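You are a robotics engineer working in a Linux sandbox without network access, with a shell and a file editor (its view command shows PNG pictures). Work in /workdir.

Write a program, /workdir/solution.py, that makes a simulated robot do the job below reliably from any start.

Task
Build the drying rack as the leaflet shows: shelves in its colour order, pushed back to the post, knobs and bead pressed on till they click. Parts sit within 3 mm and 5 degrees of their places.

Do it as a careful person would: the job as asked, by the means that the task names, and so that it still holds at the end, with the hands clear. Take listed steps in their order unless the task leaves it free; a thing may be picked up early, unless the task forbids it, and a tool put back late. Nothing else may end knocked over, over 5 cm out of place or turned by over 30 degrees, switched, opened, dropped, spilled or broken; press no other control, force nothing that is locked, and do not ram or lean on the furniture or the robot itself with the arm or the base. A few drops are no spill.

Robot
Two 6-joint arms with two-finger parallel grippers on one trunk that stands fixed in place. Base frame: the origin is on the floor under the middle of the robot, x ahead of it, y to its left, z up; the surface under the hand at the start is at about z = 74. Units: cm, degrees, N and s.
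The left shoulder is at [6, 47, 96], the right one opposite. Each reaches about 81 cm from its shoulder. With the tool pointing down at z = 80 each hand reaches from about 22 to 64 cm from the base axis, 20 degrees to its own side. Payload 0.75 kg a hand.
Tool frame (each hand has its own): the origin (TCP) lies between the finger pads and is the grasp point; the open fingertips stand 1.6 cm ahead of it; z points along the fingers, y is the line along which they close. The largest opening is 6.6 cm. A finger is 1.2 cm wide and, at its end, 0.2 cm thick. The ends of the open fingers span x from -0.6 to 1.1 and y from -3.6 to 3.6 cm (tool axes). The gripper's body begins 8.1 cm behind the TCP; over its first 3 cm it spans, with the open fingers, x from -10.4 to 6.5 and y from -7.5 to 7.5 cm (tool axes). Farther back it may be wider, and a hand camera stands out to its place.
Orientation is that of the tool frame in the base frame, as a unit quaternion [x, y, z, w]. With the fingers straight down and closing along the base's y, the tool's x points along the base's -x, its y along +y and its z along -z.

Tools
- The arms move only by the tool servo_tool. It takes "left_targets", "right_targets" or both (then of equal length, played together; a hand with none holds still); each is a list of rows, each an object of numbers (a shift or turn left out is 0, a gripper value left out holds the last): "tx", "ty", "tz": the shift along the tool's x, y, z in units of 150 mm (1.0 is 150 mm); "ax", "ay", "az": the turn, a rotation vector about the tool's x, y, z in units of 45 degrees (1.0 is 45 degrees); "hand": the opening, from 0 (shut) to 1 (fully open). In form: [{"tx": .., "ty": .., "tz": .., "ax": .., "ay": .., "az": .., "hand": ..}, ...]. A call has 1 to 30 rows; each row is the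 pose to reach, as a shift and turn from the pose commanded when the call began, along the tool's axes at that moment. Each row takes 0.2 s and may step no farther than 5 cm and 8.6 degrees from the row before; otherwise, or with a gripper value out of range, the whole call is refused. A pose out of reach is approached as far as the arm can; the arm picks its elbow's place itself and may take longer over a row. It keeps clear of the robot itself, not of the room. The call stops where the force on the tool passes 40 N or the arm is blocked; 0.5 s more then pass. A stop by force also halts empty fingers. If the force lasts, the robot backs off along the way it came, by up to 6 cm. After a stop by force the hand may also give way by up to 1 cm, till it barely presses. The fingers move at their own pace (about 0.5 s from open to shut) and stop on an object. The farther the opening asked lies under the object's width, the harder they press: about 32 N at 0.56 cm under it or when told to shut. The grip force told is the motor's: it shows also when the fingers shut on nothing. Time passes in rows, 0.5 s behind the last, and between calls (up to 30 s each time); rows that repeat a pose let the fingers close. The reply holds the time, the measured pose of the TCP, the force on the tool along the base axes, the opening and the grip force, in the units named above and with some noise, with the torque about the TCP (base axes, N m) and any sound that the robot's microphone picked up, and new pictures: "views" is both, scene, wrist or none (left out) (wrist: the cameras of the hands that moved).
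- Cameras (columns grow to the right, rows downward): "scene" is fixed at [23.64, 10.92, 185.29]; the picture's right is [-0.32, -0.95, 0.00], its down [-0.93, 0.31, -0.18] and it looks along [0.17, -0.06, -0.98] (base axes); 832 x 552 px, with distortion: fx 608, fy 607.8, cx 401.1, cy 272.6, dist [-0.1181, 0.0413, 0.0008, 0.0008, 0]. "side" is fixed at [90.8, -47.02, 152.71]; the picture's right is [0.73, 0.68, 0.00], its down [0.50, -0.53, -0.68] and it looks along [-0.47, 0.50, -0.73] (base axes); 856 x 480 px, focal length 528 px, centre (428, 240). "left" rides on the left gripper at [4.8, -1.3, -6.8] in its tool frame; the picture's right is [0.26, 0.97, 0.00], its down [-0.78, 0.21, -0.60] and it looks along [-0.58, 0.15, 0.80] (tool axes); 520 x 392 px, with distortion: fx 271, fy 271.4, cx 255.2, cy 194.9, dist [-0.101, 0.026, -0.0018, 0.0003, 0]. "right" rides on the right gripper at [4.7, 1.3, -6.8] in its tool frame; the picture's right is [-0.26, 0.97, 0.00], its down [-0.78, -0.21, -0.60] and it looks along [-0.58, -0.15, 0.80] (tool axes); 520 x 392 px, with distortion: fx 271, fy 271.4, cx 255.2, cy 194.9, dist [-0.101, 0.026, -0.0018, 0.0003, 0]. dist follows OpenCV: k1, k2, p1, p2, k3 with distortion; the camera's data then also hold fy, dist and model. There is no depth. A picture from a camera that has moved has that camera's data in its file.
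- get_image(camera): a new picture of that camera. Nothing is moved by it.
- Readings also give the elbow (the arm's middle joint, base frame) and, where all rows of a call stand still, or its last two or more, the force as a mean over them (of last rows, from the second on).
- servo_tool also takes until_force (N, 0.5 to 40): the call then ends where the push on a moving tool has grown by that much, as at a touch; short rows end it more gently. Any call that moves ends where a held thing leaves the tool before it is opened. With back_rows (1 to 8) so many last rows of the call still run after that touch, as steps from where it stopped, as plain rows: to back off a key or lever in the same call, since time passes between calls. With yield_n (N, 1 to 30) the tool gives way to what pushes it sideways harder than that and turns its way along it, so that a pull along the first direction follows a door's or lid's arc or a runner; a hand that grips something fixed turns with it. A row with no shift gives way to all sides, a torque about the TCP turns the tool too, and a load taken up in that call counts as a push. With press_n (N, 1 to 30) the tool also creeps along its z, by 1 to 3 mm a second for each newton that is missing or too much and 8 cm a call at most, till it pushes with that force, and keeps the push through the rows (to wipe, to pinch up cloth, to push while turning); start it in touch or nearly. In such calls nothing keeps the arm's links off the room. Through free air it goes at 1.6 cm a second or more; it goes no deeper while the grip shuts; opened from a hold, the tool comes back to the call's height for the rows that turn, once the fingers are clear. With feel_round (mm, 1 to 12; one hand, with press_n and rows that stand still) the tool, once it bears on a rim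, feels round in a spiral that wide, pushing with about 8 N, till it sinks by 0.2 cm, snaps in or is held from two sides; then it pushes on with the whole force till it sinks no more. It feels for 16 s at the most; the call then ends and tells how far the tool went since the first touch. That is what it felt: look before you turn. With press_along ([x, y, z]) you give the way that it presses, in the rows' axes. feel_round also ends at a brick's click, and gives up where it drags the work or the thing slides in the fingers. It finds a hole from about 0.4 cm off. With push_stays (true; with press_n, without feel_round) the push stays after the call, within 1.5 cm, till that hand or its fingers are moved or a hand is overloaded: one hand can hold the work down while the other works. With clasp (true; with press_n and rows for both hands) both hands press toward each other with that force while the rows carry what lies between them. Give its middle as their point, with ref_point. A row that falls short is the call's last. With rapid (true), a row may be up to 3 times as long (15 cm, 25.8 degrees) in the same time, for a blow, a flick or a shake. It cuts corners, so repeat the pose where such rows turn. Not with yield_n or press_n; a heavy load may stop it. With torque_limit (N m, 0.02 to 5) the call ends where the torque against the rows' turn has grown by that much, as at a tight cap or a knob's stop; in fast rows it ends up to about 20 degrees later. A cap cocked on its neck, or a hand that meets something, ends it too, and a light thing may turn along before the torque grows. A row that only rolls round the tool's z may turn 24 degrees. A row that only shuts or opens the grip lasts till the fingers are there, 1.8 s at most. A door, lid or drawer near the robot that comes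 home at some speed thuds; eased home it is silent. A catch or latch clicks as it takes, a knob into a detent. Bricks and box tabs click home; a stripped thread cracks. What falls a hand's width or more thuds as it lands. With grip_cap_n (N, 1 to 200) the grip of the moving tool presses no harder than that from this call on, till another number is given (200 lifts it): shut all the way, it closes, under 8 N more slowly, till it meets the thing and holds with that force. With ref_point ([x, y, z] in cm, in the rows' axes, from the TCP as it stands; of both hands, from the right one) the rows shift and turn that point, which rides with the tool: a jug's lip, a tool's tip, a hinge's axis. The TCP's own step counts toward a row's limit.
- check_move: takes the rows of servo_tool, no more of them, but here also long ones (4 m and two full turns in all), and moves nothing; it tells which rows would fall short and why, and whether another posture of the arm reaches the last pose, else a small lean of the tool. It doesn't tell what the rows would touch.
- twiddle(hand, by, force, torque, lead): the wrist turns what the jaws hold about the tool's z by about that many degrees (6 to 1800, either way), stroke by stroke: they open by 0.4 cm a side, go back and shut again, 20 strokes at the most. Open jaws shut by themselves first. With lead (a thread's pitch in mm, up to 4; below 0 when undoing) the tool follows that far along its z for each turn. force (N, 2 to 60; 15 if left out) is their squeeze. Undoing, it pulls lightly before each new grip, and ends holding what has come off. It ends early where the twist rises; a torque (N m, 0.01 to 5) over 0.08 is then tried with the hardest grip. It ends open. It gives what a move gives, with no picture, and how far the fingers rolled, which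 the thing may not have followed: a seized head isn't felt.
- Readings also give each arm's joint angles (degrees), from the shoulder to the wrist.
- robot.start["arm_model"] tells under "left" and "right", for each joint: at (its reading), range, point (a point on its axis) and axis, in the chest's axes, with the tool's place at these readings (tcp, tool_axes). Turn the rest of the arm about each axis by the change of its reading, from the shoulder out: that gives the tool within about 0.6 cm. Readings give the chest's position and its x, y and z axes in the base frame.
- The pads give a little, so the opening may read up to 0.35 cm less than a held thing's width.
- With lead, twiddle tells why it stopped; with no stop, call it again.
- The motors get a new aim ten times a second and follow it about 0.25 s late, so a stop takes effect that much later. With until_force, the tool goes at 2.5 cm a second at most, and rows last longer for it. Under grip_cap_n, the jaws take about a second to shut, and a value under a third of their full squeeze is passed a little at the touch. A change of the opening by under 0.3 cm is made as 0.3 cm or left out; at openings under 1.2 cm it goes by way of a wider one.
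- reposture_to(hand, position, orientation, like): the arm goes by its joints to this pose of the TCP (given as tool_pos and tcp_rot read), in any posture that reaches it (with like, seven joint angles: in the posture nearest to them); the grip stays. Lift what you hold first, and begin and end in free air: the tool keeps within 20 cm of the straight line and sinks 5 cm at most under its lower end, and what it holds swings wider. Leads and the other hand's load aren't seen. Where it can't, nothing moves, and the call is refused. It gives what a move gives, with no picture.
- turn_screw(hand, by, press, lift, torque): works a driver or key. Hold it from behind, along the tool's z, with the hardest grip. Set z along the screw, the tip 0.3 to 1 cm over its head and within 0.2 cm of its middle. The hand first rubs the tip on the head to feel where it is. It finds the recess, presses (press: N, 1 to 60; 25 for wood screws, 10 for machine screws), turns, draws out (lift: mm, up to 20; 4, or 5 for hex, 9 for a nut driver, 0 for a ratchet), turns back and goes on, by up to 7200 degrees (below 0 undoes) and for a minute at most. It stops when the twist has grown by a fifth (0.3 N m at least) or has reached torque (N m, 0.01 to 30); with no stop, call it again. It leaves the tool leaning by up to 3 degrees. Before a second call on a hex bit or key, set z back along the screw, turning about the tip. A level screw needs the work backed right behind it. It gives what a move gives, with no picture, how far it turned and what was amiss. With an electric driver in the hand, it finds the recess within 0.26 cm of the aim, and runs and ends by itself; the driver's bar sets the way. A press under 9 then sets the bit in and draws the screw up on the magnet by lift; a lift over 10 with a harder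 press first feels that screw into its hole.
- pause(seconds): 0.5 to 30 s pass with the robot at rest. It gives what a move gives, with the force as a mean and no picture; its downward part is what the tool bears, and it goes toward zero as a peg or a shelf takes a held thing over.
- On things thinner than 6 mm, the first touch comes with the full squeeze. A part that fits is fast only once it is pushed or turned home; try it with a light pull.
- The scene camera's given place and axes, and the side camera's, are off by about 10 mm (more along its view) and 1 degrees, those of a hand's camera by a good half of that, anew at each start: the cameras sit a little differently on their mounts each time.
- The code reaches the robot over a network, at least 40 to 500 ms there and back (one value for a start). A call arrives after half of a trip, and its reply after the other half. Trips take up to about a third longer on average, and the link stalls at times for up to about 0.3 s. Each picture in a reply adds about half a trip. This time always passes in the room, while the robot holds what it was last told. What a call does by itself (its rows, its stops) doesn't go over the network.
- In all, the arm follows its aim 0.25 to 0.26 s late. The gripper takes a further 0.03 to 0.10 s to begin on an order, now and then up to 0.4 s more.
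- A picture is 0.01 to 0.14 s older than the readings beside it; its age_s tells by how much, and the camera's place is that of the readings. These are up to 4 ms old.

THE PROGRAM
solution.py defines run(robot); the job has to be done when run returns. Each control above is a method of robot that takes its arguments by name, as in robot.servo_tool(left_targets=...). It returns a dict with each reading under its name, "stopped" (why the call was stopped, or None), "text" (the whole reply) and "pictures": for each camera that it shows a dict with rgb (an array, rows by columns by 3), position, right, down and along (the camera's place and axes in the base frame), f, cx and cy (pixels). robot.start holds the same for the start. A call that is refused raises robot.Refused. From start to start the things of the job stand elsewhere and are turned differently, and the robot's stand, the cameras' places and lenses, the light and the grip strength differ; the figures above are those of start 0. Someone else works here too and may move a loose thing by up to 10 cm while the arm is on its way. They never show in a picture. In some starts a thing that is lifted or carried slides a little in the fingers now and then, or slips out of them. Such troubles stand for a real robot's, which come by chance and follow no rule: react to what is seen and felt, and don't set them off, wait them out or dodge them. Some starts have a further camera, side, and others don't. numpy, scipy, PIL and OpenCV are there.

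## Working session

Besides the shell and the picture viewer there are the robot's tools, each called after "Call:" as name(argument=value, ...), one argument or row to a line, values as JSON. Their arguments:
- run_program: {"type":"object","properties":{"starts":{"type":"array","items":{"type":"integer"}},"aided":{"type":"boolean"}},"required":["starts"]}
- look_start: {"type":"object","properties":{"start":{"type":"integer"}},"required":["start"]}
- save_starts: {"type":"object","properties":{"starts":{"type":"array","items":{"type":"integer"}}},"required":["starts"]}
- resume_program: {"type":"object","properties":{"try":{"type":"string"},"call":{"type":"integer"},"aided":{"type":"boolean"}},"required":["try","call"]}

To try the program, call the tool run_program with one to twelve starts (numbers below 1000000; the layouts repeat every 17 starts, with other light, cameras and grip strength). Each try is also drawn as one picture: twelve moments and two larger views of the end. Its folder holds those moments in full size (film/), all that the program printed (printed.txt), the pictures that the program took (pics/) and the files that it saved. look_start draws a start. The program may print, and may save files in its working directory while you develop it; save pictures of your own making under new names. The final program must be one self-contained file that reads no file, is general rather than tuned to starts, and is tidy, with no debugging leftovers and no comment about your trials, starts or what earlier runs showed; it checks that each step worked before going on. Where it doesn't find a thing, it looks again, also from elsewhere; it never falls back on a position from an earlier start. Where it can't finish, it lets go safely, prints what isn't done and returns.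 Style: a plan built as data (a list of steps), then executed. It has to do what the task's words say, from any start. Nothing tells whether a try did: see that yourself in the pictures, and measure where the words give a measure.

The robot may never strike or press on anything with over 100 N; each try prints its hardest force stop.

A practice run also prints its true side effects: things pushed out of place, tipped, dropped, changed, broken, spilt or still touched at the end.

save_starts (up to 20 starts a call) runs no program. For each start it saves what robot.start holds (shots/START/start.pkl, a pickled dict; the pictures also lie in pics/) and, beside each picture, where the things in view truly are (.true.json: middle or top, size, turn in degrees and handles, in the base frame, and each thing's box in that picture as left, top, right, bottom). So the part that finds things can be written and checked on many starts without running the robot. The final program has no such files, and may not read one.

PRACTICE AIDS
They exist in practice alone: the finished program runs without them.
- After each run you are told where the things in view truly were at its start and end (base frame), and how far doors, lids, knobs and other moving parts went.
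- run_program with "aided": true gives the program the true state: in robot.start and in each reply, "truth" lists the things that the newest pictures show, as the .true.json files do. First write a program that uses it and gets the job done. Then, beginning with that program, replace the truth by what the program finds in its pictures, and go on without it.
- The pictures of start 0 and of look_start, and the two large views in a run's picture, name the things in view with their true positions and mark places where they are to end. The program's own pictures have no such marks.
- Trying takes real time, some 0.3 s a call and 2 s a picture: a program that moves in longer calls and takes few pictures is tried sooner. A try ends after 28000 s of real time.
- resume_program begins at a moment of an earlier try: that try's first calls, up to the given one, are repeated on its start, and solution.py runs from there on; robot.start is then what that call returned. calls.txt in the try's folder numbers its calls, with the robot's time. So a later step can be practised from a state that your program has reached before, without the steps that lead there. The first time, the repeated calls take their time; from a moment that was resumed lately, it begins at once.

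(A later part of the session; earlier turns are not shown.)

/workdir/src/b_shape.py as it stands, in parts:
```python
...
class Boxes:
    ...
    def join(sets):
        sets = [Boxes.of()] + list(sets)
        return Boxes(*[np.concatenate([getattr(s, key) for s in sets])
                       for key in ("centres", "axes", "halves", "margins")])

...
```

Call:
run_program(
  starts=[15,0,9,6],
  aided=true,
)

```text
start 15: the program ran to its end; ended at 970 s after 692 calls; force stops 0; side effects: none; picture: runs/027_start15/film.png
truly, at the start (base frame, cm): rack base middle [49.6, -3.4, 75.0], turned -90.0 degrees; side panel middle [49.0, 38.1, 85.4], turned -90.0 degrees; side panel middle [49.0, -44.1, 85.4], turned 90.0 degrees; stop post middle [45.5, 14.5, 82.1], turned -90.0 degrees; yoke middle [51.8, -30.0, 76.0], turned -90.0 degrees; handle rod middle [52.1, 22.9, 76.1], turned 0.0 degrees; slatted shelf middle [32.2, 18.7, 75.5], turned -90.0 degrees; slatted shelf middle [32.2, -39.3, 75.5], turned -90.0 degrees; slatted shelf middle [31.0, 40.8, 75.5], turned 169.0 degrees; slatted shelf middle [32.2, -24.7, 75.5], turned -90.0 degrees; end bead middle [45.1, -20.5, 75.7], turned -180.0 degrees; shelf knob middle [46.1, 18.3, 75.5], turned 0.0 degrees; shelf knob middle [34.8, -13.0, 74.9], turned -35.0 degrees; shelf knob middle [58.1, 26.2, 74.9], turned 79.0 degrees; shelf knob middle [45.0, -36.0, 75.5], turned 90.0 degrees; rack board middle [39.0, 26.0, 75.1], turned -90.0 degrees
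truly, at the end (base frame, cm): rack base middle [43.6, -0.4, 75.0], turned -91.0 degrees; side panel middle [43.0, 5.3, 85.1], turned -91.0 degrees; side panel middle [42.7, -6.1, 85.1], turned 89.0 degrees; stop post middle [49.3, -0.6, 81.7], turned -122.0 degrees; yoke middle [42.8, -0.5, 91.4], turned 89.0 degrees; handle rod middle [42.8, 0.0, 94.1], turned -1.0 degrees; slatted shelf middle [40.6, -0.4, 78.1], turned -92.0 degrees; slatted shelf middle [40.6, -0.4, 81.6], turned -91.0 degrees; slatted shelf middle [40.7, -0.4, 85.1], turned -92.0 degrees; slatted shelf middle [40.8, -0.4, 88.6], turned -90.0 degrees; end bead middle [42.7, -8.2, 94.1], turned 179.0 degrees; shelf knob middle [34.1, -0.2, 79.0], turned 107.0 degrees; shelf knob middle [34.1, -0.3, 82.5], turned -52.0 degrees; shelf knob middle [34.2, -0.2, 86.0], turned 2.0 degrees; shelf knob middle [34.3, -0.4, 89.5], turned -135.0 degrees; rack board middle [39.0, 26.0, 75.1], turned -90.0 degrees

start 0: the program ran to its end; ended at 816 s after 438 calls; force stops 0; side effects: dry blue knob is still touched; picture: runs/027_start0/film.png
truly, at the start (base frame, cm): rack base middle [51.2, 2.3, 75.0], turned -22.0 degrees; side panel middle [54.0, 43.1, 85.4], turned -90.0 degrees; side panel middle [51.9, -39.0, 85.4], turned 87.0 degrees; stop post middle [50.5, 19.5, 82.1], turned -90.0 degrees; yoke middle [55.4, -25.1, 76.0], turned -93.0 degrees; handle rod middle [57.1, 27.9, 76.1], turned 0.0 degrees; slatted shelf middle [40.0, 20.5, 75.5], turned 95.0 degrees; slatted shelf middle [35.4, -33.3, 75.5], turned -93.0 degrees; slatted shelf middle [37.3, 48.2, 75.4], turned 90.0 degrees; slatted shelf middle [36.2, -18.8, 75.5], turned -93.0 degrees; end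 bead middle [49.3, -15.3, 75.7], turned 177.0 degrees; shelf knob middle [61.6, 16.3, 75.2], turned 131.0 degrees; shelf knob middle [46.6, -10.9, 75.3], turned -178.0 degrees; shelf knob middle [63.3, 24.3, 74.9], turned 24.0 degrees; shelf knob middle [48.2, -27.5, 75.5], turned -37.0 degrees; rack board middle [42.6, -26.4, 75.1], turned -93.0 degrees
truly, at the end (base frame, cm): rack base middle [43.6, 1.6, 75.0], turned -66.0 degrees; side panel middle [40.5, 6.5, 85.2], turned -66.0 degrees; side panel middle [45.1, -4.0, 85.1], turned 114.0 degrees; stop post middle [48.7, 3.8, 81.7], turned -122.0 degrees; yoke middle [42.8, 1.3, 91.5], turned -66.0 degrees; handle rod middle [42.7, 1.5, 94.1], turned 23.0 degrees; slatted shelf middle [39.5, -0.3, 78.2], turned -65.0 degrees; slatted shelf middle [35.4, -33.3, 75.5], turned -93.0 degrees; slatted shelf middle [37.3, 48.2, 75.4], turned 90.0 degrees; slatted shelf middle [36.2, -18.8, 75.5], turned -93.0 degrees; end bead middle [46.0, -6.1, 94.1], turned 20.0 degrees; shelf knob middle [33.8, -3.2, 80.7], turned -158.0 degrees; shelf knob middle [46.6, -10.9, 75.3], turned -178.0 degrees; shelf knob middle [63.3, 24.3, 74.9], turned 24.0 degrees; shelf knob middle [48.2, -27.5, 75.5], turned -37.0 degrees; rack board middle [42.6, -26.4, 75.1], turned -93.0 degrees
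failed blue knob Trouble("out of the left arm's reach")

start 9: the program ran to its end; ended at 759 s after 536 calls; force stops 1, the hardest at 42 N; side effects: dry yellow is still touched; dry yellow knob is still touched; picture: runs/027_start9/film.png
truly, at the start (base frame, cm): rack base middle [41.2, -5.2, 75.0], turned 16.0 degrees; side panel middle [49.0, 38.1, 85.4], turned -90.0 degrees; side panel middle [49.0, -44.1, 85.4], turned 90.0 degrees; stop post middle [45.5, 14.5, 82.1], turned -90.0 degrees; yoke middle [51.8, -30.0, 76.0], turned -90.0 degrees; handle rod middle [52.1, 22.9, 76.1], turned 0.0 degrees; slatted shelf middle [32.2, 18.7, 75.5], turned -90.0 degrees; slatted shelf middle [31.5, -40.8, 75.5], turned -166.0 degrees; slatted shelf middle [31.5, 39.2, 75.5], turned -159.0 degrees; slatted shelf middle [32.2, -24.7, 75.5], turned -90.0 degrees; end bead middle [45.2, -20.5, 75.7], turned -180.0 degrees; shelf knob middle [48.1, 29.5, 75.5], turned 117.0 degrees; shelf knob middle [43.1, -27.6, 75.5], turned -152.0 degrees; shelf knob middle [56.3, 12.9, 75.2], turned -53.0 degrees; shelf knob middle [43.1, -48.7, 74.9], turned -56.0 degrees; rack board middle [39.0, -32.0, 75.1], turned -90.0 degrees
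truly, at the end (base frame, cm): rack base middle [43.3, -0.3, 75.0], turned -90.0 degrees; side panel middle [42.5, 5.3, 85.2], turned -90.0 degrees; side panel middle [42.5, -6.0, 85.2], turned 90.0 degrees; stop post middle [49.2, -0.3, 81.7], turned -113.0 degrees; yoke middle [42.5, -0.4, 91.5], turned 90.0 degrees; handle rod middle [42.5, -0.1, 94.1], turned 0.0 degrees; slatted shelf middle [40.4, -0.3, 78.2], turned -90.0 degrees; slatted shelf middle [40.3, -0.2, 81.7], turned -90.0 degrees; slatted shelf middle [40.4, -0.4, 85.7], turned -90.0 degrees; slatted shelf middle [32.2, -24.7, 75.5], turned -90.0 degrees; end bead middle [42.6, -8.5, 94.1], turned -175.0 degrees; shelf knob middle [33.9, -0.3, 79.0], turned -2.0 degrees; shelf knob middle [33.7, -0.2, 82.4], turned 31.0 degrees; shelf knob middle [33.8, -0.4, 85.4], turned -31.0 degrees; shelf knob middle [43.1, -48.7, 74.9], turned -56.0 degrees; rack board middle [39.0, 26.0, 75.1], turned -90.0 degrees
failed yellow knob Trouble('the move was stopped: stopped in row 4 (left hand): the force on the tool passed its limit at 42 N (the readings are from after the stop); the commanded pose is now the measured one')

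start 6: the program ran to its end; ended at 116 s after 15 calls; force stops 0; side effects: none; picture: runs/027_start6/film.png
truly, at the start (base frame, cm): rack base middle [49.5, -9.5, 75.0], turned 179.0 degrees; side panel middle [54.0, 33.1, 85.4], turned -90.0 degrees; side panel middle [54.0, -49.1, 85.4], turned 90.0 degrees; stop post middle [50.5, 9.5, 82.1], turned -90.0 degrees; yoke middle [56.8, -35.0, 76.0], turned -90.0 degrees; handle rod middle [57.1, 17.9, 76.1], turned 0.0 degrees; slatted shelf middle [34.4, 12.6, 75.5], turned -171.0 degrees; slatted shelf middle [39.9, -53.1, 75.5], turned 176.0 degrees; slatted shelf middle [37.0, 34.0, 75.5], turned -166.0 degrees; slatted shelf middle [37.2, -29.7, 75.5], turned -90.0 degrees; end bead middle [50.2, -25.5, 75.7], turned -180.0 degrees; shelf knob middle [53.1, 21.9, 75.5], turned -84.0 degrees; shelf knob middle [34.6, -17.9, 74.9], turned 59.0 degrees; shelf knob middle [61.6, 18.5, 75.2], turned -117.0 degrees; shelf knob middle [48.4, -37.0, 75.5], turned 33.0 degrees; rack board middle [44.0, -37.0, 75.1], turned -90.0 degrees
truly, at the end (base frame, cm): rack base middle [43.5, -5.7, 75.0], turned 180.0 degrees; side panel middle [54.0, 33.1, 85.4], turned -90.0 degrees; side panel middle [54.0, -49.1, 85.4], turned 90.0 degrees; stop post middle [50.5, 9.5, 82.1], turned -90.0 degrees; yoke middle [56.8, -35.0, 76.0], turned -90.0 degrees; handle rod middle [57.1, 17.9, 76.1], turned 0.0 degrees; slatted shelf middle [34.4, 12.6, 75.5], turned -171.0 degrees; slatted shelf middle [39.9, -53.1, 75.5], turned 176.0 degrees; slatted shelf middle [37.0, 34.0, 75.5], turned -166.0 degrees; slatted shelf middle [37.2, -29.7, 75.5], turned -90.0 degrees; end bead middle [50.2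, -25.5, 75.7], turned -180.0 degrees; shelf knob middle [53.1, 21.9, 75.5], turned -84.0 degrees; shelf knob middle [34.6, -17.9, 74.9], turned 59.0 degrees; shelf knob middle [61.6, 18.5, 75.2], turned -117.0 degrees; shelf knob middle [48.4, -37.0, 75.5], turned 33.0 degrees; rack board middle [44.0, -37.0, 75.1], turned -90.0 degrees
failed base Missing('the base is not where it was')
```

```bash
cd /workdir; cat > dev/summ.py <<'E'
import sys,re
for d in sys.argv[1:]:
    out=[]; cur=None
    for l in open(d+'/log.txt'):
        if ' STEP ' in l:
            cur=dict(name=l.split('STEP ')[1].strip(),n=int(l[:4]),t=float(l[5:12]),peck=0,wig=0,poke=0,grip=0,notes=[],N=None,end=0); out.append(cur)
        if cur is None: continue
        try: cur['end']=float(l[5:12])
        except ValueError: pass
        cur['peck']+='note peck' in l; cur['wig']+='wiggled' in l; cur['poke']+='miss poke' in l; cur['grip']+='note grip' in l
        if '  press ' in l: cur['N']=l.split('press ')[1].split()[0]
        if 'heard' in l: cur['notes'].append(re.findall("heard': '([^']*)",l)[0])
        if 'stopped in' in l: cur['notes'].append('STOP')
        if 'TROUBLE' in l: cur['notes'].append('T:'+l.split('TROUBLE ')[1].strip()[:50])
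    sh=lambda n:n.replace(' panel','P').replace(' shelf','S').replace(' knob','K').replace('left','L').replace('right','R')
    print(d.split('/')[-1],'; '.join('%s@%d %ds'%(sh(c['name']),c['n'],c['end']-c['t'])+''.join(' %s%d'%(k[:2] if k!='wig' else 'w',c[k]) for k in('grip','peck','wig','poke') if c[k]>(k in('grip','peck')))+(' N'+c['N'] if c['N'] else '')+(' '+','.join(c['notes']) if c['notes'] else '') for c in out))
E
python dev/summ.py runs/027_*; cut -c1-170 runs/027_start6/log.txt | sed -n '/STEP base/,$p' | head -20
```

```text
027_start0 survey@0 18s; base@9 123s gr2 T:the fingers did not get down to the base; LP@48 73s pe2 w1; RP@89 91s pe3 w3; post@139 56s w2; yoke@170 72s w2; rod@210 102s pe2 w2 po1; bead@272 84s gr2 w1 N16; blueS@318 70s w1; blueK@358 117s pe5 w4 T:out of the left arm's reach
027_start15 survey@0 17s; base@9 67s gr2; LP@41 138s pe8 w10; RP@132 88s pe4 w4; post@196 35s; yoke@226 56s w1; rod@266 55s pe2 w1; bead@318 58s gr2 w1 N10 snap; blueS@360 44s; blueK@396 79s w1 po1 N10 snap; greenS@443 71s gr2; greenK@497 35s N8 snap; yellowS@528 54s; yellowK@568 59s po1 N6 snap; redS@610 43s; redK@647 60s po1 N12 snap
027_start6 survey@0 16s; base@9 96s T:the base is not where it was,T:the base is not where it was,T:the base is not where it was
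027_start9 survey@0 18s; base@9 71s gr2; LP@39 45s w1; RP@71 66s pe3 w3; post@117 52s pe2 w2; yoke@155 55s w1; rod@196 68s pe2 w1 po1; bead@256 76s gr3 w1 N23.5 T:the fingers did not shut on the bead as they shoul; blueS@310 42s; blueK@347 41s N8 snap; greenS@379 53s; greenK@421 54s w1 N10 snap; yellowS@460 52s; yellowK@499 56s N23.5 STOP,STOP,T:the move was stopped: stopped in row 4 (left hand),STOP
   9   19.9 STEP base
   9   19.9   note site cost 9.6
   9   19.9   note site [45.   -9.   -1.85]
   9   19.9   note drag right 20/20 cost 0.00
  11   52.9   see right base sup 0.07 n 451 far 13 sur 4 [ 0.26 -0.01 -0.04 -0.25  0.99  0.86]
  11   52.9 TROUBLE the base is not where it was
  11   52.9   note site cost 9.6
  11   52.9   note site [45.   -9.   -1.85]
  11   52.9   note drag right 20/20 cost 0.00
  13   84.6   see right base sup 0.07 n 453 far 14 sur 2 [ 0.07 -0.19 -0.01  0.78  0.4  -0.33]
  13   84.6 TROUBLE the base is not where it was
  13   84.6   note site cost 9.6
  13   84.6   note site [45.   -9.   -1.85]
  13   84.6   note drag right 20/20 cost 0.00
  15  116.2   see right base sup 0.08 n 456 far 14 sur 2 [-0.09 -0.23  0.05  0.53  0.17  0.15]
  15  116.2 TROUBLE the base is not where it was
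  15  116.2 Traceback (most recent call last):
  File "/workdir/dev/devrun.py", line 91, in steps
    try: f(); break
         ~^^
```

View /workdir/runs/027_start15/film.png

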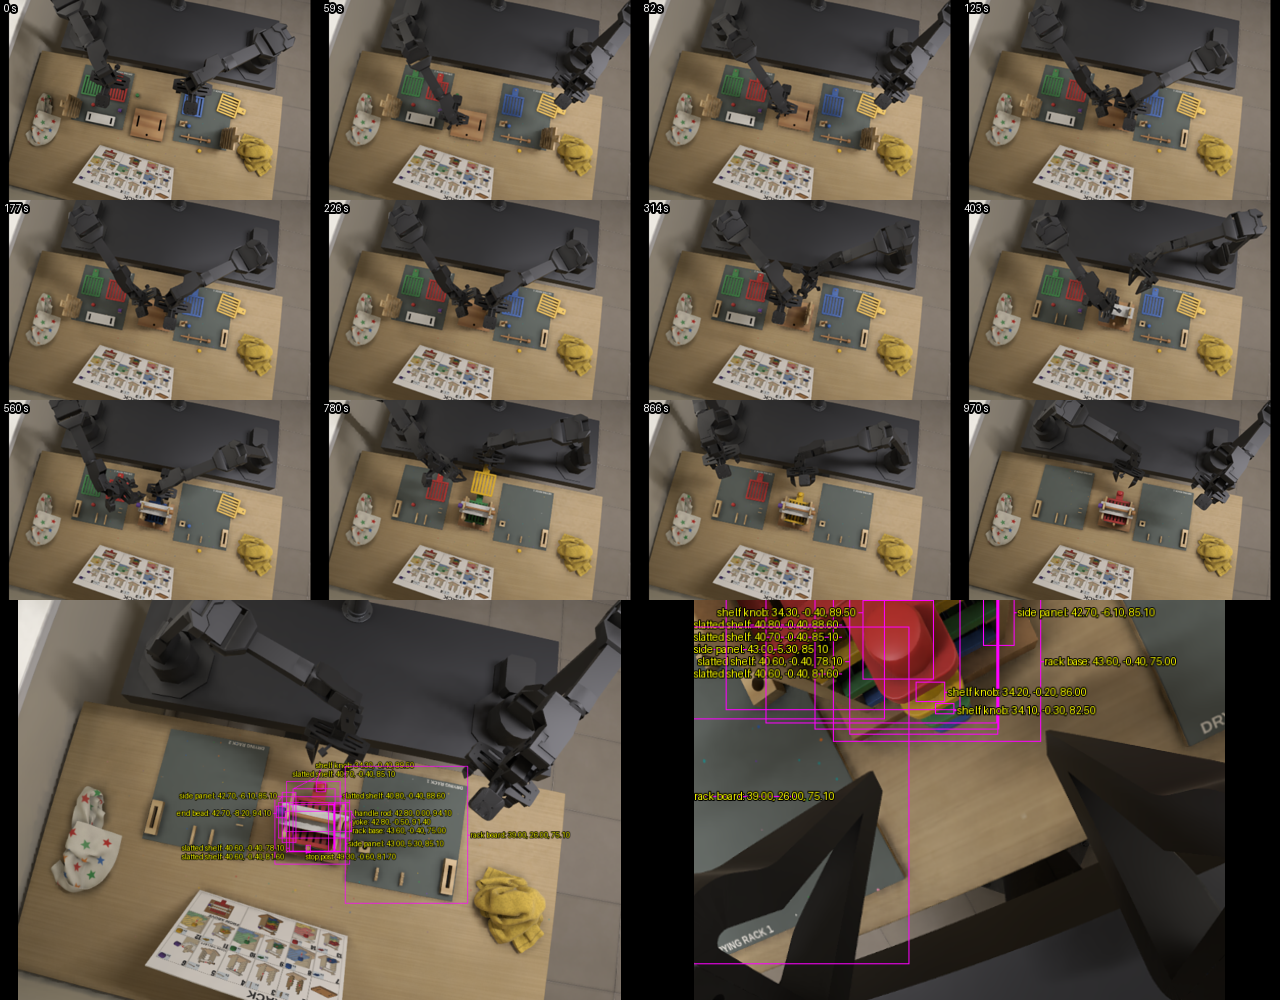

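```bash
cd /workdir; cat > dev/lg.sh <<'E'
# usage: lg.sh run step-regex next-regex [grep -v pattern]
awk "/STEP $2/{f=1;next} /STEP /{f=0} f" /workdir/runs/$1/log.txt | grep -v "${3:- see }" | sed "s/ sd \[.*//; s/  */ /g; s/\[ /[/g; s/ \]/]/g; s/'//g; s/[()]//g; s/, / /g" | cut -c1-${W:-150}
E
for s in 15 0 9; do echo "== $s"; bash dev/lg.sh 027_start$s bead | sed -n '/peck bead/,$p'; done
```

```text
== 15
 342 496.3 note peck bead 1.0 [0. 0.] mouth [0. 0.01 -0.01]
 344 498.7 nose 1.38 [-0.03 0.03 0.] [-0.03 -0.08 -0.44] [2.0 1.2 0.7]
 345 500.8 nose 0.78 [0.23 -0.08 0.] [-0.15 -0.13 1.87] [3.8 -2.1 4.9]
 346 500.8 nose 0.98 [0.01 -0.15 -0.] [0.24 -0.9 1.93] [3.8 -2.1 4.9]
 347 505.1 note wiggled
 348 505.1 nose 0.62 [0.04 0.12 0.] [0.12 0.77 0.09] [1.9 1.8 3.0]
 349 506.7 press 2 short 0.40 right [0.03 0.21 0.03 0.36 -0.37 0.08] [-1.6 -2.2 -2.0] left [0.05 -0.15 0.22 -0.11 -0.31 -0.14] [-6.1 6.7 -3.3]
 350 508.2 press 4 short 0.24 right [0.06 0.16 0.02 -0.  -0.78 -0.3] [-2.5 -6.9 1.2] left [0.05 -0.12 0.07 -0.04 -0.39 -0.12] [1.1 4.1 1.7]
 351 509.6 press 6 short 0.17 right [-0.07 0.07 0.02 0.02 -0.84 -0.06] [-3.8 -10.9 0.8] left [-0.12 -0.06 0.06 0.01 0.36 0.05] [-2.6 7.3 1.0]
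 352 511.0 press 8 short 0.11 right [-0.07 0.05 0.  0.34 -0.56 -0.49] [8.8 -2.5 0.0] left [-0.05 -0.07 -0.02 -0.04 -0.24 -0.18] [5.6 5.2 2.6]
 353 512.5 ! servo_tool None {heard: snap}
 353 512.5 press 10 short 0.00 right [-0.01 0.12 -0.02 -0.59 1.22 0.72] [-7.9 -17.6 -1.3] left [-0.07 -0.04 -0.02 0.15 -0.01 0.01] [1.9 11.8 -0.6]
 357 517.3 seat bead [-0.02 0.06 0.02 -0.98 0.35 -0.91]
 360 520.6 seat rod [-0.06 -0.04 -0.02 0.05 -0.14 0.16]
== 0
 295 586.6 note peck bead 1.0 [0. 0.] mouth [-0.01 0. 0.03]
 297 589.4 nose 1.51 [0.33 0.43 0.] [0.22 -0.13 2.06] [-0.7 -0.5 -1.4]
 299 592.9 nose 1.54 [-0.04 -0.03 -0.] [-0.08 0.15 1.3] [4.6 3.0 1.6]
 300 596.0 nose 1.17 [0.33 -0.27 0.] [-0.42 -0.44 0.12] [-6.8 -9.1 -0.4]
 301 596.0 nose 1.03 [0.26 -0.23 -0.] [-0.84 -0.85 0.56] [-6.8 -9.1 -0.4]
 302 601.1 note wiggled
 303 601.1 nose 0.54 [0.03 0.16 0.] [0.68 0.6 0.2] [4.0 2.9 3.1]
 304 603.6 press 2 short 0.26 right [-0.15 0.24 0.12 0.02 -0.17 0.35] [-7.0 -6.6 -3.3] left [-0.02 -0.07 0.06 -0.18 -0.  0.08] [1.2 -0.3 -4.3]
 305 605.4 press 4 short 0.24 right [0.08 0.06 -0.09 -0.16 -0.37 -0.37] [1.7 -6.3 3.6] left [0.06 -0.06 0.08 -0.04 -0.45 0.01] [-3.0 4.4 -5.1]
 306 607.1 press 6 short 0.15 right [-0.06 0.07 -0.16 -0.14 0.1  0.16] [-8.4 -14.1 -1.7] left [0.02 0.01 0.08 -0.18 0.02 -0.27] [-3.2 5.7 -4.5]
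 307 608.9 press 8 short 0.17 right [0.06 0.01 -0.12 -0.27 0.21 -0.06] [-7.2 -17.5 -2.5] left [0.12 0.01 0.11 -0.22 -0.16 -0.04] [-0.1 4.6 -3.4]
 308 610.6 press 10 short 0.14 right [0.05 0.06 -0.13 -0.32 0.18 0.36] [-3.1 -16.3 -1.2] left [0.09 0.01 0.12 -0.05 -0.27 0.01] [-2.2 8.7 -2.9]
 309 612.4 press 12 short -0.00 right [-0.13 0.11 -0.02 -0.6  0.76 0.53] [11.5 -9.2 3.8] left [-0.13 0.02 0.07 -0.14 -0.63 0.08] [-0.5 7.4 -2.8]
 310 614.2 press 14 short -0.30 right [-0.2  0.24 -0.16 0.51 -0.81 -0.46] [20.2 -4.7 2.4] left [-0.13 -0.03 0.03 -0.37 -1.27 0.42] [1.7 6.0 0.1]
 311 616.0 press 16 short -1.10 right [-0.66 0.59 0.13 0.58 -0.56 0.28] [-4.5 -21.5 -2.3] left [-0.03 -0.2  -0.03 0.26 1.27 -0.58] [-12.9 19.8 -0.3]
 315 622.1 seat bead [-0.05 0.12 -0.01 0.41 -0.17 0.96]
 318 626.4 seat rod [-0.13 -0.02 -0.02 -1.22 0.15 -0.31]
== 9
 286 424.4 note peck bead 1.0 [0. 0.] mouth [-0.01 0.01 0.01]
 288 426.8 nose 1.27 [0.09 0.21 0.] [0.41 -0.33 0.48] [-1.5 -1.7 0.4]
 289 428.9 nose 0.75 [-0.02 -0.06 -0.] [-0.12 0.05 2.09] [0.5 -1.4 1.6]
 290 428.9 nose 0.83 [-0.02 -0.05 -0.] [0.1 0.04 2.06] [0.5 -1.4 1.6]
 291 433.1 note wiggled
 292 433.1 nose 0.54 [0.02 0.02 0.] [0.88 0.77 2.22] [4.1 2.3 2.8]
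 293 434.7 press 2 short 0.38 right [-0.03 0.16 -0.02 0.03 -0.15 0.33] [-1.5 -3.6 -0.6] left [-0.07 -0.2  0.08 -0.22 -0.07 -0.15] [-0.8 2.0 0.5]
 294 436.1 press 4 short 0.35 right [-0.04 0.03 -0.14 0.06 0.16 -0.19] [-6.0 -9.7 0.8] left [-0.06 -0.17 0.04 -0.12 -0.18 -0.19] [-5.0 6.7 1.3]
 295 437.5 press 6 short 0.33 right [-0.01 0.02 -0.08 -0.19 -0.08 -0.16] [-4.7 -11.9 -0.4] left [-0.05 -0.15 0.05 0.01 0.28 -0.11] [-2.2 7.6 -4.9]
 296 439.0 press 8 short 0.24 right [-0.01 0.1  0.15 -0.12 -0.37 0.61] [-0.7 -9.4 -4.6] left [-0.01 -0.07 0.08 -0.09 -0.15 -0.54] [-6.1 13.1 0.3]
 297 440.4 press 10 short 0.18 right [0.12 0.06 0.07 0.05 -0.28 -0.37] [8.3 -5.4 0.4] left [-0.04 -0.01 -0.02 0.09 0.3  -0.3] [8.2 7.1 -0.3]
 298 441.9 press 12 short 0.18 right [0.13 -0.  -0.2  -0.11 -0.16 -0.18] [-6.3 -20.4 -1.2] left [-0.02 -0.03 -0.  -0.01 0.29 -0.55] [-8.1 17.6 0.5]
 299 443.3 press 14 short 0.09 right [-0.03 0.09 -0.09 -0.5  0.46 0.41] [-7.7 -23.2 -1.3] left [-0.04 -0.03 -0.  -0.  0.57 -0.31] [-7.2 20.1 1.2]
 300 444.7 press 16 short -0.01 right [-0.03 0.11 0.02 -0.31 0.64 0.38] [-8.2 -23.6 -2.6] left [0.01 -0.04 0.02 -0.08 -0.06 -0.75] [3.4 16.2 -2.2]
 301 446.1 press 18.5 short -0.16 right [0.01 0.16 0.04 -0.25 0.7  0.48] [-7.2 -25.1 -1.7] left [-0.02 -0.03 -0.01 0.1  0.39 -0.5] [-6.6 22.1 1.6]
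 302 447.5 press 21 short -0.92 right [-0.37 0.75 0.17 1.19 -1.02 -0.1] [11.5 -9.7 -0.7] left [-0.57 -0.43 0.14 -0.09 -1.38 0.79] [8.1 13.4 -0.4]
 303 448.9 press 23.5 short -1.29 right [0.01 0.37 0.15 0.24 -0.74 -0.23] [-8.3 -32.0 -1.1] left [-0.35 -0.25 0.12 0.12 -1.47 1.02] [-3.5 24.3 -5.6]
 307 454.7 seat bead [0.05 0.07 -1.23 1.5 0.44 3.08]
 310 458.0 seat rod [0.07 0.05 -0.12 0.09 -0.04 0.]
```

```bash
cd /workdir; bash dev/lg.sh 027_start15 "blue knob" | sed -n '/peck/,$p'; echo ==;  bash dev/lg.sh 027_start9 "yellow knob" | sed -n '/peck/,$p' | head -24; echo ==; bash dev/lg.sh 027_start0 "blue knob" | head -50
```

```text
 410 599.5 note peck blue knob 1.0 [0. 0.] mouth [0.01 0.04 0.]
 413 602.6 nose 1.64 [0.06 0.23 0.] [0.47 -0.83 0.11] [0.9 -2.3 3.1]
 414 605.0 nose 0.42 [-0.17 0.12 -0.] [0.23 0.38 0.] [0.9 1.5 2.3]
 416 605.0 nose 0.77 [-0.19 0.18 -0.] [-1.94 0.31 -0.09] [0.9 1.5 2.3]
 417 609.7 note wiggled
 419 609.7 nose 0.14 [-0. 0. -0.] [-0.21 0.58 3.64] [1.3 -3.6 1.8]
 420 611.6 press 2 short -0.06 left [-0.02 0.08 -0.21 0.34 -0.02 -0.1] [-2.7 1.3 3.2]
 421 613.0 press 4 short -0.41 left [-0.09 0.08 -0.35 0.44 0.09 0.02] [0.0 -3.3 5.3]
 422 614.5 press 6 short -0.61 left [-0.1  0.07 -0.2  0.2  0.34 0.1] [-2.0 0.5 11.8]
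 423 615.9 press 8 short -0.67 left [-0.1  0.02 -0.06 -0.15 0.23 0.16] [-2.7 1.4 15.8]
 424 617.4 ! servo_tool None {heard: snap}
 424 617.4 press 10 short -0.89 left [-0.07 -0.06 -0.22 -0.49 -0.11 -0.01] [-3.5 -1.2 14.8]
 427 619.6 nose -0.33 [-0.04 -0.2 -0.] [-3.36 -0.5 2.71] [2.5 -6.5 -2.4]
 431 623.0 seat blue knob [0.03 0.01 0.09 -1.05 0.08 2.88]
 433 623.0 seat blue shelf [0.08 -0.32 0.2 1.71 -0.31 -0.76]
 440 640.4 miss poke [0.12 0.04 0.07]
 443 644.3 seat blue shelf [0.07 -0.06 0.11 1.05 -0.13 -0.78]
==
 518 735.9 note peck yellow knob 1.0 [0. 0.] mouth [0. 0.02 -0.01]
 521 739.1 nose 1.76 [-0.03 0.17 -0.] [1.68 -1.15 0.37] [-0.5 1.3 1.6]
 522 741.6 nose 0.34 [0.04 -0.03 0.] [-0. -0.1 -0.15] [-1.9 3.3 1.8]
 524 741.6 nose -0.58 [-0.64 -1.05 0.] [-9.05 5.31 -0.34] [-1.9 3.3 1.8]
 525 743.5 press 2 short -0.80 left [-0.05 0.09 -0.23 0.22 0.16 -0.07] [0.2 -1.9 2.9]
 526 744.9 press 4 short -1.22 left [-0.06 0.04 -0.43 0.11 0.21 -0.13] [0.3 -1.5 5.8]
 527 746.3 press 6 short -1.45 left [-0.13 -0.06 -0.22 0.11 -0.15 -0.27] [-0.1 -0.8 11.5]
 528 747.8 press 8 short -1.53 left [-0.13 -0.11 -0.09 -0.23 -0.04 -0.19] [-5.5 5.4 13.1]
 529 749.2 press 10 short -1.74 left [-0.11 -0.09 -0.2  -0.37 -0.11 -0.24] [-4.3 3.7 14.1]
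 530 750.6 press 12 short -1.83 left [-0.07 0.01 -0.09 -0.21 -0.28 0.12] [-5.7 5.2 16.5]
 531 752.0 press 14 short -1.84 left [-0.07 -0.02 -0.01 -0.33 -0.35 -0.26] [-0.8 -6.8 23.8]
 532 753.4 press 16 short -1.87 left [-0.08 -0.1  -0.02 -0.56 -0.29 -0.16] [-0.3 -7.1 27.8]
 533 754.8 press 18.5 short -1.81 left [-0.06 -0.07 0.04 1.13 0.49 -0.06] [-8.7 7.5 20.1]
 534 756.2 press 21 short -1.86 left [-0.05 -0.14 -0.06 0.7  0.63 0.01] [0.0 -9.3 33.5]
 535 757.6 press 23.5 short -1.88 left [-0.05 -0.11 -0.02 0.59 0.3  -0.02] [-3.2 -5.4 35.8]
 536 759.0 ! servo_tool stopped in row 4 left hand: the force on the tool passed its limit at 42 N the readings are from after the stop; the commanded
 536 759.0 TROUBLE the move was stopped: stopped in row 4 left hand: the force on the tool passed its limit at 42 N the readings are from after the st
 536 759.0 Traceback most recent call last:
 File "/workdir/dev/devrun.py" line 91 in steps
 try: f; break
 ~^^
 File "/workdir/dev/x5.py" line 12 in <lambda>
 for c in COLOURS: P+=[c+ shelf,lambda c=c:b.fitc+ shelf,c+ knob,lambda c=c:b.fit_knobc+ knob]
 ~~~~~~~~~~^^^^^^^^^^^
==
 358 696.4 note choice blue knob left cost 0.4 grip 4 stops 2
 365 715.5 miss take [-0.14 0.2 -0.15]
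 367 718.2 note grip blue knob 2.00 for 2.10 force 31.7
 374 739.1 nose 3.21 [-0.23 0.07 -0.] [-9.7 2.02 -0.53] [-5.4 14.1 1.4]
 374 739.1 note peck blue knob 1.0 [0. 0.] mouth [0. 0.02 0.01]
 377 743.5 nose -0.34 [-0. 2.26 -0.] [6.73 0.42 0.23] [0.8 -2.4 2.9]
 380 749.0 nose 2.94 [0.08 -0.73 0.] [-7.33 -0.4 0.06] [-1.6 2.3 3.0]
 383 753.3 nose 1.62 [0.2 -0.06 0.] [0.82 0.41 -0.6] [1.4 -4.7 3.7]
 384 757.6 nose 0.50 [0. -0.04 0.] [0.1 0.04 0.08] [0.3 -0.9 3.1]
 386 757.6 nose 0.99 [0.07 0.06 -0.] [-4.29 2.02 -0.2] [0.3 -0.9 3.1]
 387 761.6 ! servo_tool None {left hand out of reach approached as far as the arm can: "row 6 row 6: the arm would meet the robots body; short by 0.8 
 387 761.6 note wiggled
 389 761.6 nose 0.93 [0.09 0.32 -0.] [-2. -0.05 -0.36] [-2.2 3.0 2.4]
 389 761.6 note peck blue knob 1.0 [0. 0.] mouth [-0. 0.02 0.01]
 390 764.4 ! servo_tool None {left hand out of reach approached as far as the arm can: "row 1 row 1: the arm would meet the robots body; short by 0.6 
 392 764.4 nose 0.95 [0.1 0.3 -0.] [-4.2 -0.72 0.2] [-1.2 3.7 2.0]
 393 767.2 ! servo_tool None {left hand out of reach approached as far as the arm can: "row 1 row 1: the arm would meet the robots body; short by 0.8 
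 395 767.2 nose 0.92 [0.03 0.42 -0.] [-4.45 -0.51 -0.75] [-1.5 3.3 2.9]
 396 769.9 ! servo_tool None {left hand out of reach approached as far as the arm can: "row 1 row 1: the arm would meet the robots body; short by 0.7 
 398 769.9 nose 0.90 [0.03 0.42 -0.] [-4.4 -0.27 -0.92] [-0.9 3.2 2.0]
 399 772.8 ! servo_tool None {left hand out of reach approached as far as the arm can: "row 1 row 1: the arm would meet the robots body; short by 0.7 
 399 772.8 nose 0.89 [-0.03 0.42 -0.] [-4.34 -0.09 -0.85] [-1.6 4.3 2.2]
 400 773.9 ! servo_tool None {left hand out of reach approached as far as the arm can: "row 1 row 1: the arm would meet the robots body; short by 1.3 
 400 773.9 note wiggled
 402 773.9 nose 0.89 [0.07 0.46 -0.] [-2.53 -1.64 0.04] [-1.4 3.3 1.7]
 402 773.9 note peck blue knob 1.0 [0. 0.] mouth [-0. 0.02 0.01]
 403 776.8 ! servo_tool None {left hand out of reach approached as far as the arm can: "row 1 row 1: the arm would meet the robots body; short by 0.7 
 405 776.8 nose 0.88 [0.06 0.45 -0.] [-2.77 -1.32 0.29] [-0.9 3.7 2.7]
 406 779.6 ! servo_tool None {left hand out of reach approached as far as the arm can: "row 1 row 1: the arm would meet the robots body; short by 0.7 
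 408 779.6 nose 0.87 [0.06 0.45 -0.] [-2.79 -1.03 0.03] [-1.5 2.9 1.6]
 409 782.3 ! servo_tool None {left hand out of reach approached as far as the arm can: "row 1 row 1: the arm would meet the robots body; short by 0.7 
 411 782.3 nose 0.86 [0.06 0.45 -0.] [-2.85 -0.88 -0.15] [-0.9 3.8 2.9]
 412 785.1 ! servo_tool None {left hand out of reach approached as far as the arm can: "row 1 row 1: the arm would meet the robots body; short by 0.7 
 412 785.1 nose 0.86 [-0.01 0.46 -0.] [-2.79 -0.7 -0.08] [-1.5 3.2 1.1]
 413 786.2 ! servo_tool None {left hand out of reach approached as far as the arm can: "row 1 row 1: the arm would meet the robots body; short by 1.4 
 413 786.2 note wiggled
 415 786.2 nose 0.85 [0.05 0.45 -0.] [-2.99 -0.61 -0.03] [-1.9 4.6 1.4]
 415 786.2 note peck blue knob 1.0 [0.1 0.] mouth [-0. 0.02 0.01]
 416 789.0 ! servo_tool None {left hand out of reach approached as far as the arm can: "row 1 row 1: the arm would meet the robots body; short by 0.7 
 418 789.0 nose 0.84 [0.05 0.45 -0.] [-2.82 -0.31 -0.15] [-1.6 4.4 2.6]
 419 791.9 ! servo_tool None {left hand out of reach approached as far as the arm can: "row 1 row 1: the arm would meet the robots body; short by 0.7 
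 421 791.9 nose 0.84 [0.04 0.45 -0.] [-2.85 -0.01 -0.23] [-1.0 3.5 2.2]
 422 794.7 ! servo_tool None {left hand out of reach approached as far as the arm can: "row 1 row 1: the arm would meet the robots body; short by 0.7 
 424 794.7 nose 0.93 [0.03 0.46 -0.] [-7.65 -0.2 -0.64] [-1.8 4.1 1.9]
 425 797.5 ! servo_tool None {left hand out of reach approached as far as the arm can: "row 1 row 1: the arm would meet the robots body; short by 0.7 
 425 797.5 nose 0.93 [-0.03 0.47 -0.] [-7.6 -0.02 -0.56] [-0.5 3.7 2.5]
 426 798.7 ! servo_tool None {left hand out of reach approached as far as the arm can: "row 1 row 1: the arm would meet the robots body; short by 1.6 
 426 798.7 note wiggled
 428 798.7 nose 0.82 [0.01 0.44 -0.] [-1.47 1.27 -1.1] [-0.8 2.8 1.8]
 429 801.5 ! servo_tool None {left hand out of reach approached as far as the arm can: "row 1 row 1: the arm would meet the robots body; short by 1.1 
```

```bash
cd /workdir; W=120 bash dev/lg.sh 027_start15 "left panel" | head -42; echo; W=130 bash dev/lg.sh 027_start0 "blue knob" XXX | sed -n '5,36p'; echo;  W=130 bash dev/lg.sh 027_start9 "yellow knob" XXX | grep "^ 52[0-4]"
```

```text
 41 87.6 note choice left panel left cost 0.1 grip 13 stops 2
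 46 94.3 miss take [-0.02 0.04 0.01]
 47 95.4 note grip left panel 0.88 for 0.86 force 33.0
 53 106.8 nose 4.03 [-0.41 0.01 0.] [0.65 1.15 0.02] [-7.1 10.8 -4.3]
 53 106.8 note peck left panel 1.6 [0. 0.] mouth [-0. -0.02 -0.]
 56 110.2 nose 1.78 [-0.37 0.1 0.] [0. 0.63 -0.13] [7.2 -8.8 1.0]
 59 114.1 nose 1.87 [0.13 -0.15 -0.] [-0.3 -0.08 -0.16] [8.7 -9.8 0.7]
 60 117.2 nose 1.49 [0.12 0.43 0.] [0.72 -0.17 -0.06] [4.4 -6.3 10.7]
 61 121.2 note wiggled
 63 121.2 nose 1.50 [0.05 -0.25 -0.] [-1.52 -0.18 0.14] [8.9 -8.1 13.0]
 63 121.2 note peck left panel 1.6 [0. 0.] mouth [-0.01 -0.02 -0.]
 66 125.2 nose 1.82 [-0.22 -0.1 0.] [-0.35 0.39 -0.15] [0.0 0.5 0.2]
 67 128.2 nose 1.54 [0.2 0.19 0.] [0.53 -0.2 -0.1] [5.5 -6.6 12.6]
 68 132.2 note wiggled
 70 132.2 nose 1.60 [-0.09 -0.2 -0.] [-0.39 0.39 -0.37] [0.6 -1.2 6.8]
 70 132.2 note peck left panel 1.6 [0. 0.] mouth [-0.01 -0.02 -0.]
 73 136.1 nose 1.61 [-0.17 -0.23 -0.] [-0.56 0.21 0.02] [4.6 -7.8 3.5]
 76 139.9 nose 1.76 [-0.15 -0.12 -0.] [-0.16 0.2 0.09] [4.5 -5.4 1.2]
 77 142.4 nose 1.02 [-0.06 0.01 0.] [0.11 0.07 -0.03] [4.7 -4.7 1.8]
 79 142.4 nose 1.04 [0.04 -0.06 -0.] [-0.02 -0.12 0.14] [4.7 -4.7 1.8]
 80 145.1 nose 0.34 [0.05 0.01 -0.] [0.09 -0.19 0.12] [-0.9 -1.1 0.2]
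 81 149.2 note wiggled
 83 149.2 nose 0.27 [0.01 -0.03 -0.] [0.37 -0.17 -0.14] [0.8 -1.4 -0.4]
 84 151.9 nose 0.38 [0.03 0.07 0.] [0.42 -0.3 0.09] [0.1 -1.1 1.8]
 84 151.9 note peck left panel 1.6 [0.1 0.] mouth [-0.01 -0.02 -0.]
 87 155.4 nose 1.94 [-0.06 0.06 0.] [0.36 -0.2 -0.11] [5.1 -5.7 1.5]
 88 158.1 nose 1.70 [0.03 0.03 0.] [0.32 -0.43 0.2] [1.1 -1.6 1.9]
 89 162.1 note wiggled
 91 162.1 nose 1.56 [-0.07 -0.5 -0.] [-0.74 -0.11 -1.04] [2.3 -3.5 3.2]
 91 162.1 note peck left panel 1.6 [-0.05 0.09] mouth [-0.01 -0.02 -0.]
 94 166.1 nose 2.49 [0.02 0.11 0.] [0.25 -0.29 -0.02] [0.1 -0.5 -0.1]
 95 168.8 nose 1.81 [0.04 0.21 0.] [0.41 -0.36 0.11] [1.8 -1.3 1.3]
 96 172.8 note wiggled
 98 172.8 nose 1.59 [0. -0.29 -0.] [-0.39 -0.11 -1.26] [4.3 -5.0 4.0]
 98 172.8 note peck left panel 1.6 [-0.05 -0.09] mouth [-0.01 -0.02 -0.]
 101 176.7 nose 2.31 [0.18 0.03 0.] [0.28 -0.25 0.07] [3.4 -3.9 1.5]
 102 179.3 nose 1.60 [0.23 0.1 0.] [0.39 -0.34 0.23] [1.9 -1.5 2.1]
 103 183.4 note wiggled
 105 183.4 nose 1.70 [0.28 -0.28 -0.] [-0.13 -0.63 -0.28] [1.9 -2.2 1.4]
 105 183.4 note peck left panel 1.6 [0.05 0.09] mouth [-0.01 -0.02 -0.]
 108 187.2 nose 2.59 [0.01 0.01 0.] [0.08 -0.4 0.26] [-0.4 0.5 0.3]
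 109 190.0 nose 1.35 [-0.02 0.02 0.] [0.11 -0.4 0.04] [2.3 -3.4 1.3]

 369 720.4 see left blue knob sup 0.81 n 58 far 10 sur 12 [0.04 -0.21 0.23 -0.55 0.2 -0.04]
 373 739.1 see left base sup 0.64 n 682 far 14 sur 0 [0.02 -0.02 0.06 -0.06 0. 0.03]
 373 739.1 see left blue shelf sup 0.72 n 697 far 15 sur 0 [0. -0.05 0.1 0.14 0.01 -0.03]
 373 739.1 see left blue knob sup 0.76 n 55 far 10 sur 9 [-0.02 -0.02 0.35 0.52 -0.11 0.02]
 373 739.1 see left mouth sup 0.93 n 22 far 14 sur 1 [0.01 -0. -0.04 -0.09 -0.04 0.01]
 374 739.1 see right base sup 0.64 n 441 far 26 sur 1 [-0.08 -0.1 -0.01 -0. -0.36 -0.08]
 374 739.1 see right blue shelf sup 0.68 n 400 far 28 sur 1 [-0. -0.05 0. 0.3 -0.06 0.12]
 374 739.1 see right blue knob sup 0.89 n 22 far 22 sur 33 [0.04 -0. -0.03 6.93 -6.38 6.93]
 374 739.1 see right mouth sup 0.82 n 80 far 22 sur 2 [0.02 0.04 -0.03 -0.15 0.13 0.05]
 374 739.1 nose 3.21 [-0.23 0.07 -0.] [-9.7 2.02 -0.53] [-5.4 14.1 1.4]
 374 739.1 note peck blue knob 1.0 [0. 0.] mouth [0. 0.02 0.01]
 376 743.5 see left blue shelf sup 0.74 n 752 far 14 sur 1 [0.01 0.02 0.08 -0.17 -0.08 -0.09]
 376 743.5 see left blue knob sup 0.74 n 55 far 9 sur 23 [-0.08 0.07 0.14 -7.06 -4.09 -1.16]
 377 743.5 see right blue shelf sup 0.67 n 354 far 28 sur 0 [0. -0.02 0.02 0.09 0.03 0.02]
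 377 743.5 see right blue knob sup 0.61 n 17 far 24 sur 645 [-1.48 -0.16 1.79 -5.46 5.38 -4.13]
 377 743.5 nose -0.34 [-0. 2.26 -0.] [6.73 0.42 0.23] [0.8 -2.4 2.9]
 379 749.0 see left blue shelf sup 0.75 n 635 far 15 sur 71 [-0.21 0.86 0.2 -0.12 -0.11 0.2]
 379 749.0 see left blue knob sup 0.28 n 63 far 10 sur 357 [-0.18 1.67 -1.55 12.09 4.79 4.5]
 380 749.0 see right blue shelf sup 0.70 n 413 far 27 sur 0 [0.01 -0.03 0.03 0.08 0.17 0.06]
 380 749.0 see right blue knob sup 0.92 n 23 far 20 sur 556 [1.7 0.54 -1.61 4.73 -4.48 3.]
 380 749.0 nose 2.94 [0.08 -0.73 0.] [-7.33 -0.4 0.06] [-1.6 2.3 3.0]
 382 753.3 see left blue shelf sup 0.79 n 734 far 14 sur 1 [0.01 0.02 0.06 -0.29 -0.08 -0.]
 382 753.3 see left blue knob sup 0.68 n 55 far 9 sur 8 [-0.03 0.11 0.1 0.16 -1.09 -0.19]
 383 753.3 see right blue shelf sup 0.69 n 417 far 27 sur 0 [0.01 -0.02 0.03 0.01 0.2 -0.03]
 383 753.3 see right blue knob sup 0.70 n 21 far 21 sur 15 [0.01 0.1 0.01 1.04 -1.47 -0.38]
 383 753.3 nose 1.62 [0.2 -0.06 0.] [0.82 0.41 -0.6] [1.4 -4.7 3.7]
 384 757.6 nose 0.50 [0. -0.04 0.] [0.1 0.04 0.08] [0.3 -0.9 3.1]
 385 757.6 see left blue shelf sup 0.63 n 702 far 13 sur 31 [0.05 0.08 -0.14 1.99 1.17 1.02]
 385 757.6 see left blue knob sup 0.64 n 56 far 9 sur 16 [-0.06 0.01 0.13 -0.24 -1.7 -0.46]
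 386 757.6 see right blue shelf sup 0.39 n 409 far 28 sur 23 [0.06 0.02 0.04 -1.11 1.33 -2.03]
 386 757.6 see right blue knob sup 0.59 n 21 far 22 sur 14 [-0.07 0.04 0.09 0.02 -0.16 -1.26]
 386 757.6 nose 0.99 [0.07 0.06 -0.] [-4.29 2.02 -0.2] [0.3 -0.9 3.1]

 520 739.1 see left yellow shelf sup 0.71 n 453 far 11 sur 4 [-0. -0.03 -0.04 1.05 -0.14 0.05]
 520 739.1 see left yellow knob sup 0.82 n 67 far 9 sur 1 [-0. 0.06 -0.26 1.23 0.24 0.19]
 521 739.1 see right yellow shelf sup 0.62 n 218 far 32 sur 0 [0.02 -0.02 0.01 0.37 0.2 0.07]
 521 739.1 see right yellow knob sup 0.73 n 20 far 27 sur 42 [0.03 0.28 0.08 0.04 -0.04 -0.16]
 521 739.1 nose 1.76 [-0.03 0.17 -0.] [1.68 -1.15 0.37] [-0.5 1.3 1.6]
 522 741.6 nose 0.34 [0.04 -0.03 0.] [-0. -0.1 -0.15] [-1.9 3.3 1.8]
 523 741.6 see left yellow shelf sup 0.69 n 376 far 10 sur 3 [-0.02 -0.02 -0.08 0.73 0.29 -0.05]
 523 741.6 see left yellow knob sup 0.85 n 70 far 9 sur 4 [-0.02 -0.08 0.01 -0.83 -0.44 -0.38]
 524 741.6 see right yellow shelf sup 0.62 n 135 far 31 sur 2 [-0.03 -0. 0. 0.21 0.15 -0.08]
 524 741.6 see right yellow knob sup 0.60 n 32 far 28 sur 485 [0.36 -1.25 -0.71 6.92 -0.21 3.91]
 524 741.6 nose -0.58 [-0.64 -1.05 0.] [-9.05 5.31 -0.34] [-1.9 3.3 1.8]
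```

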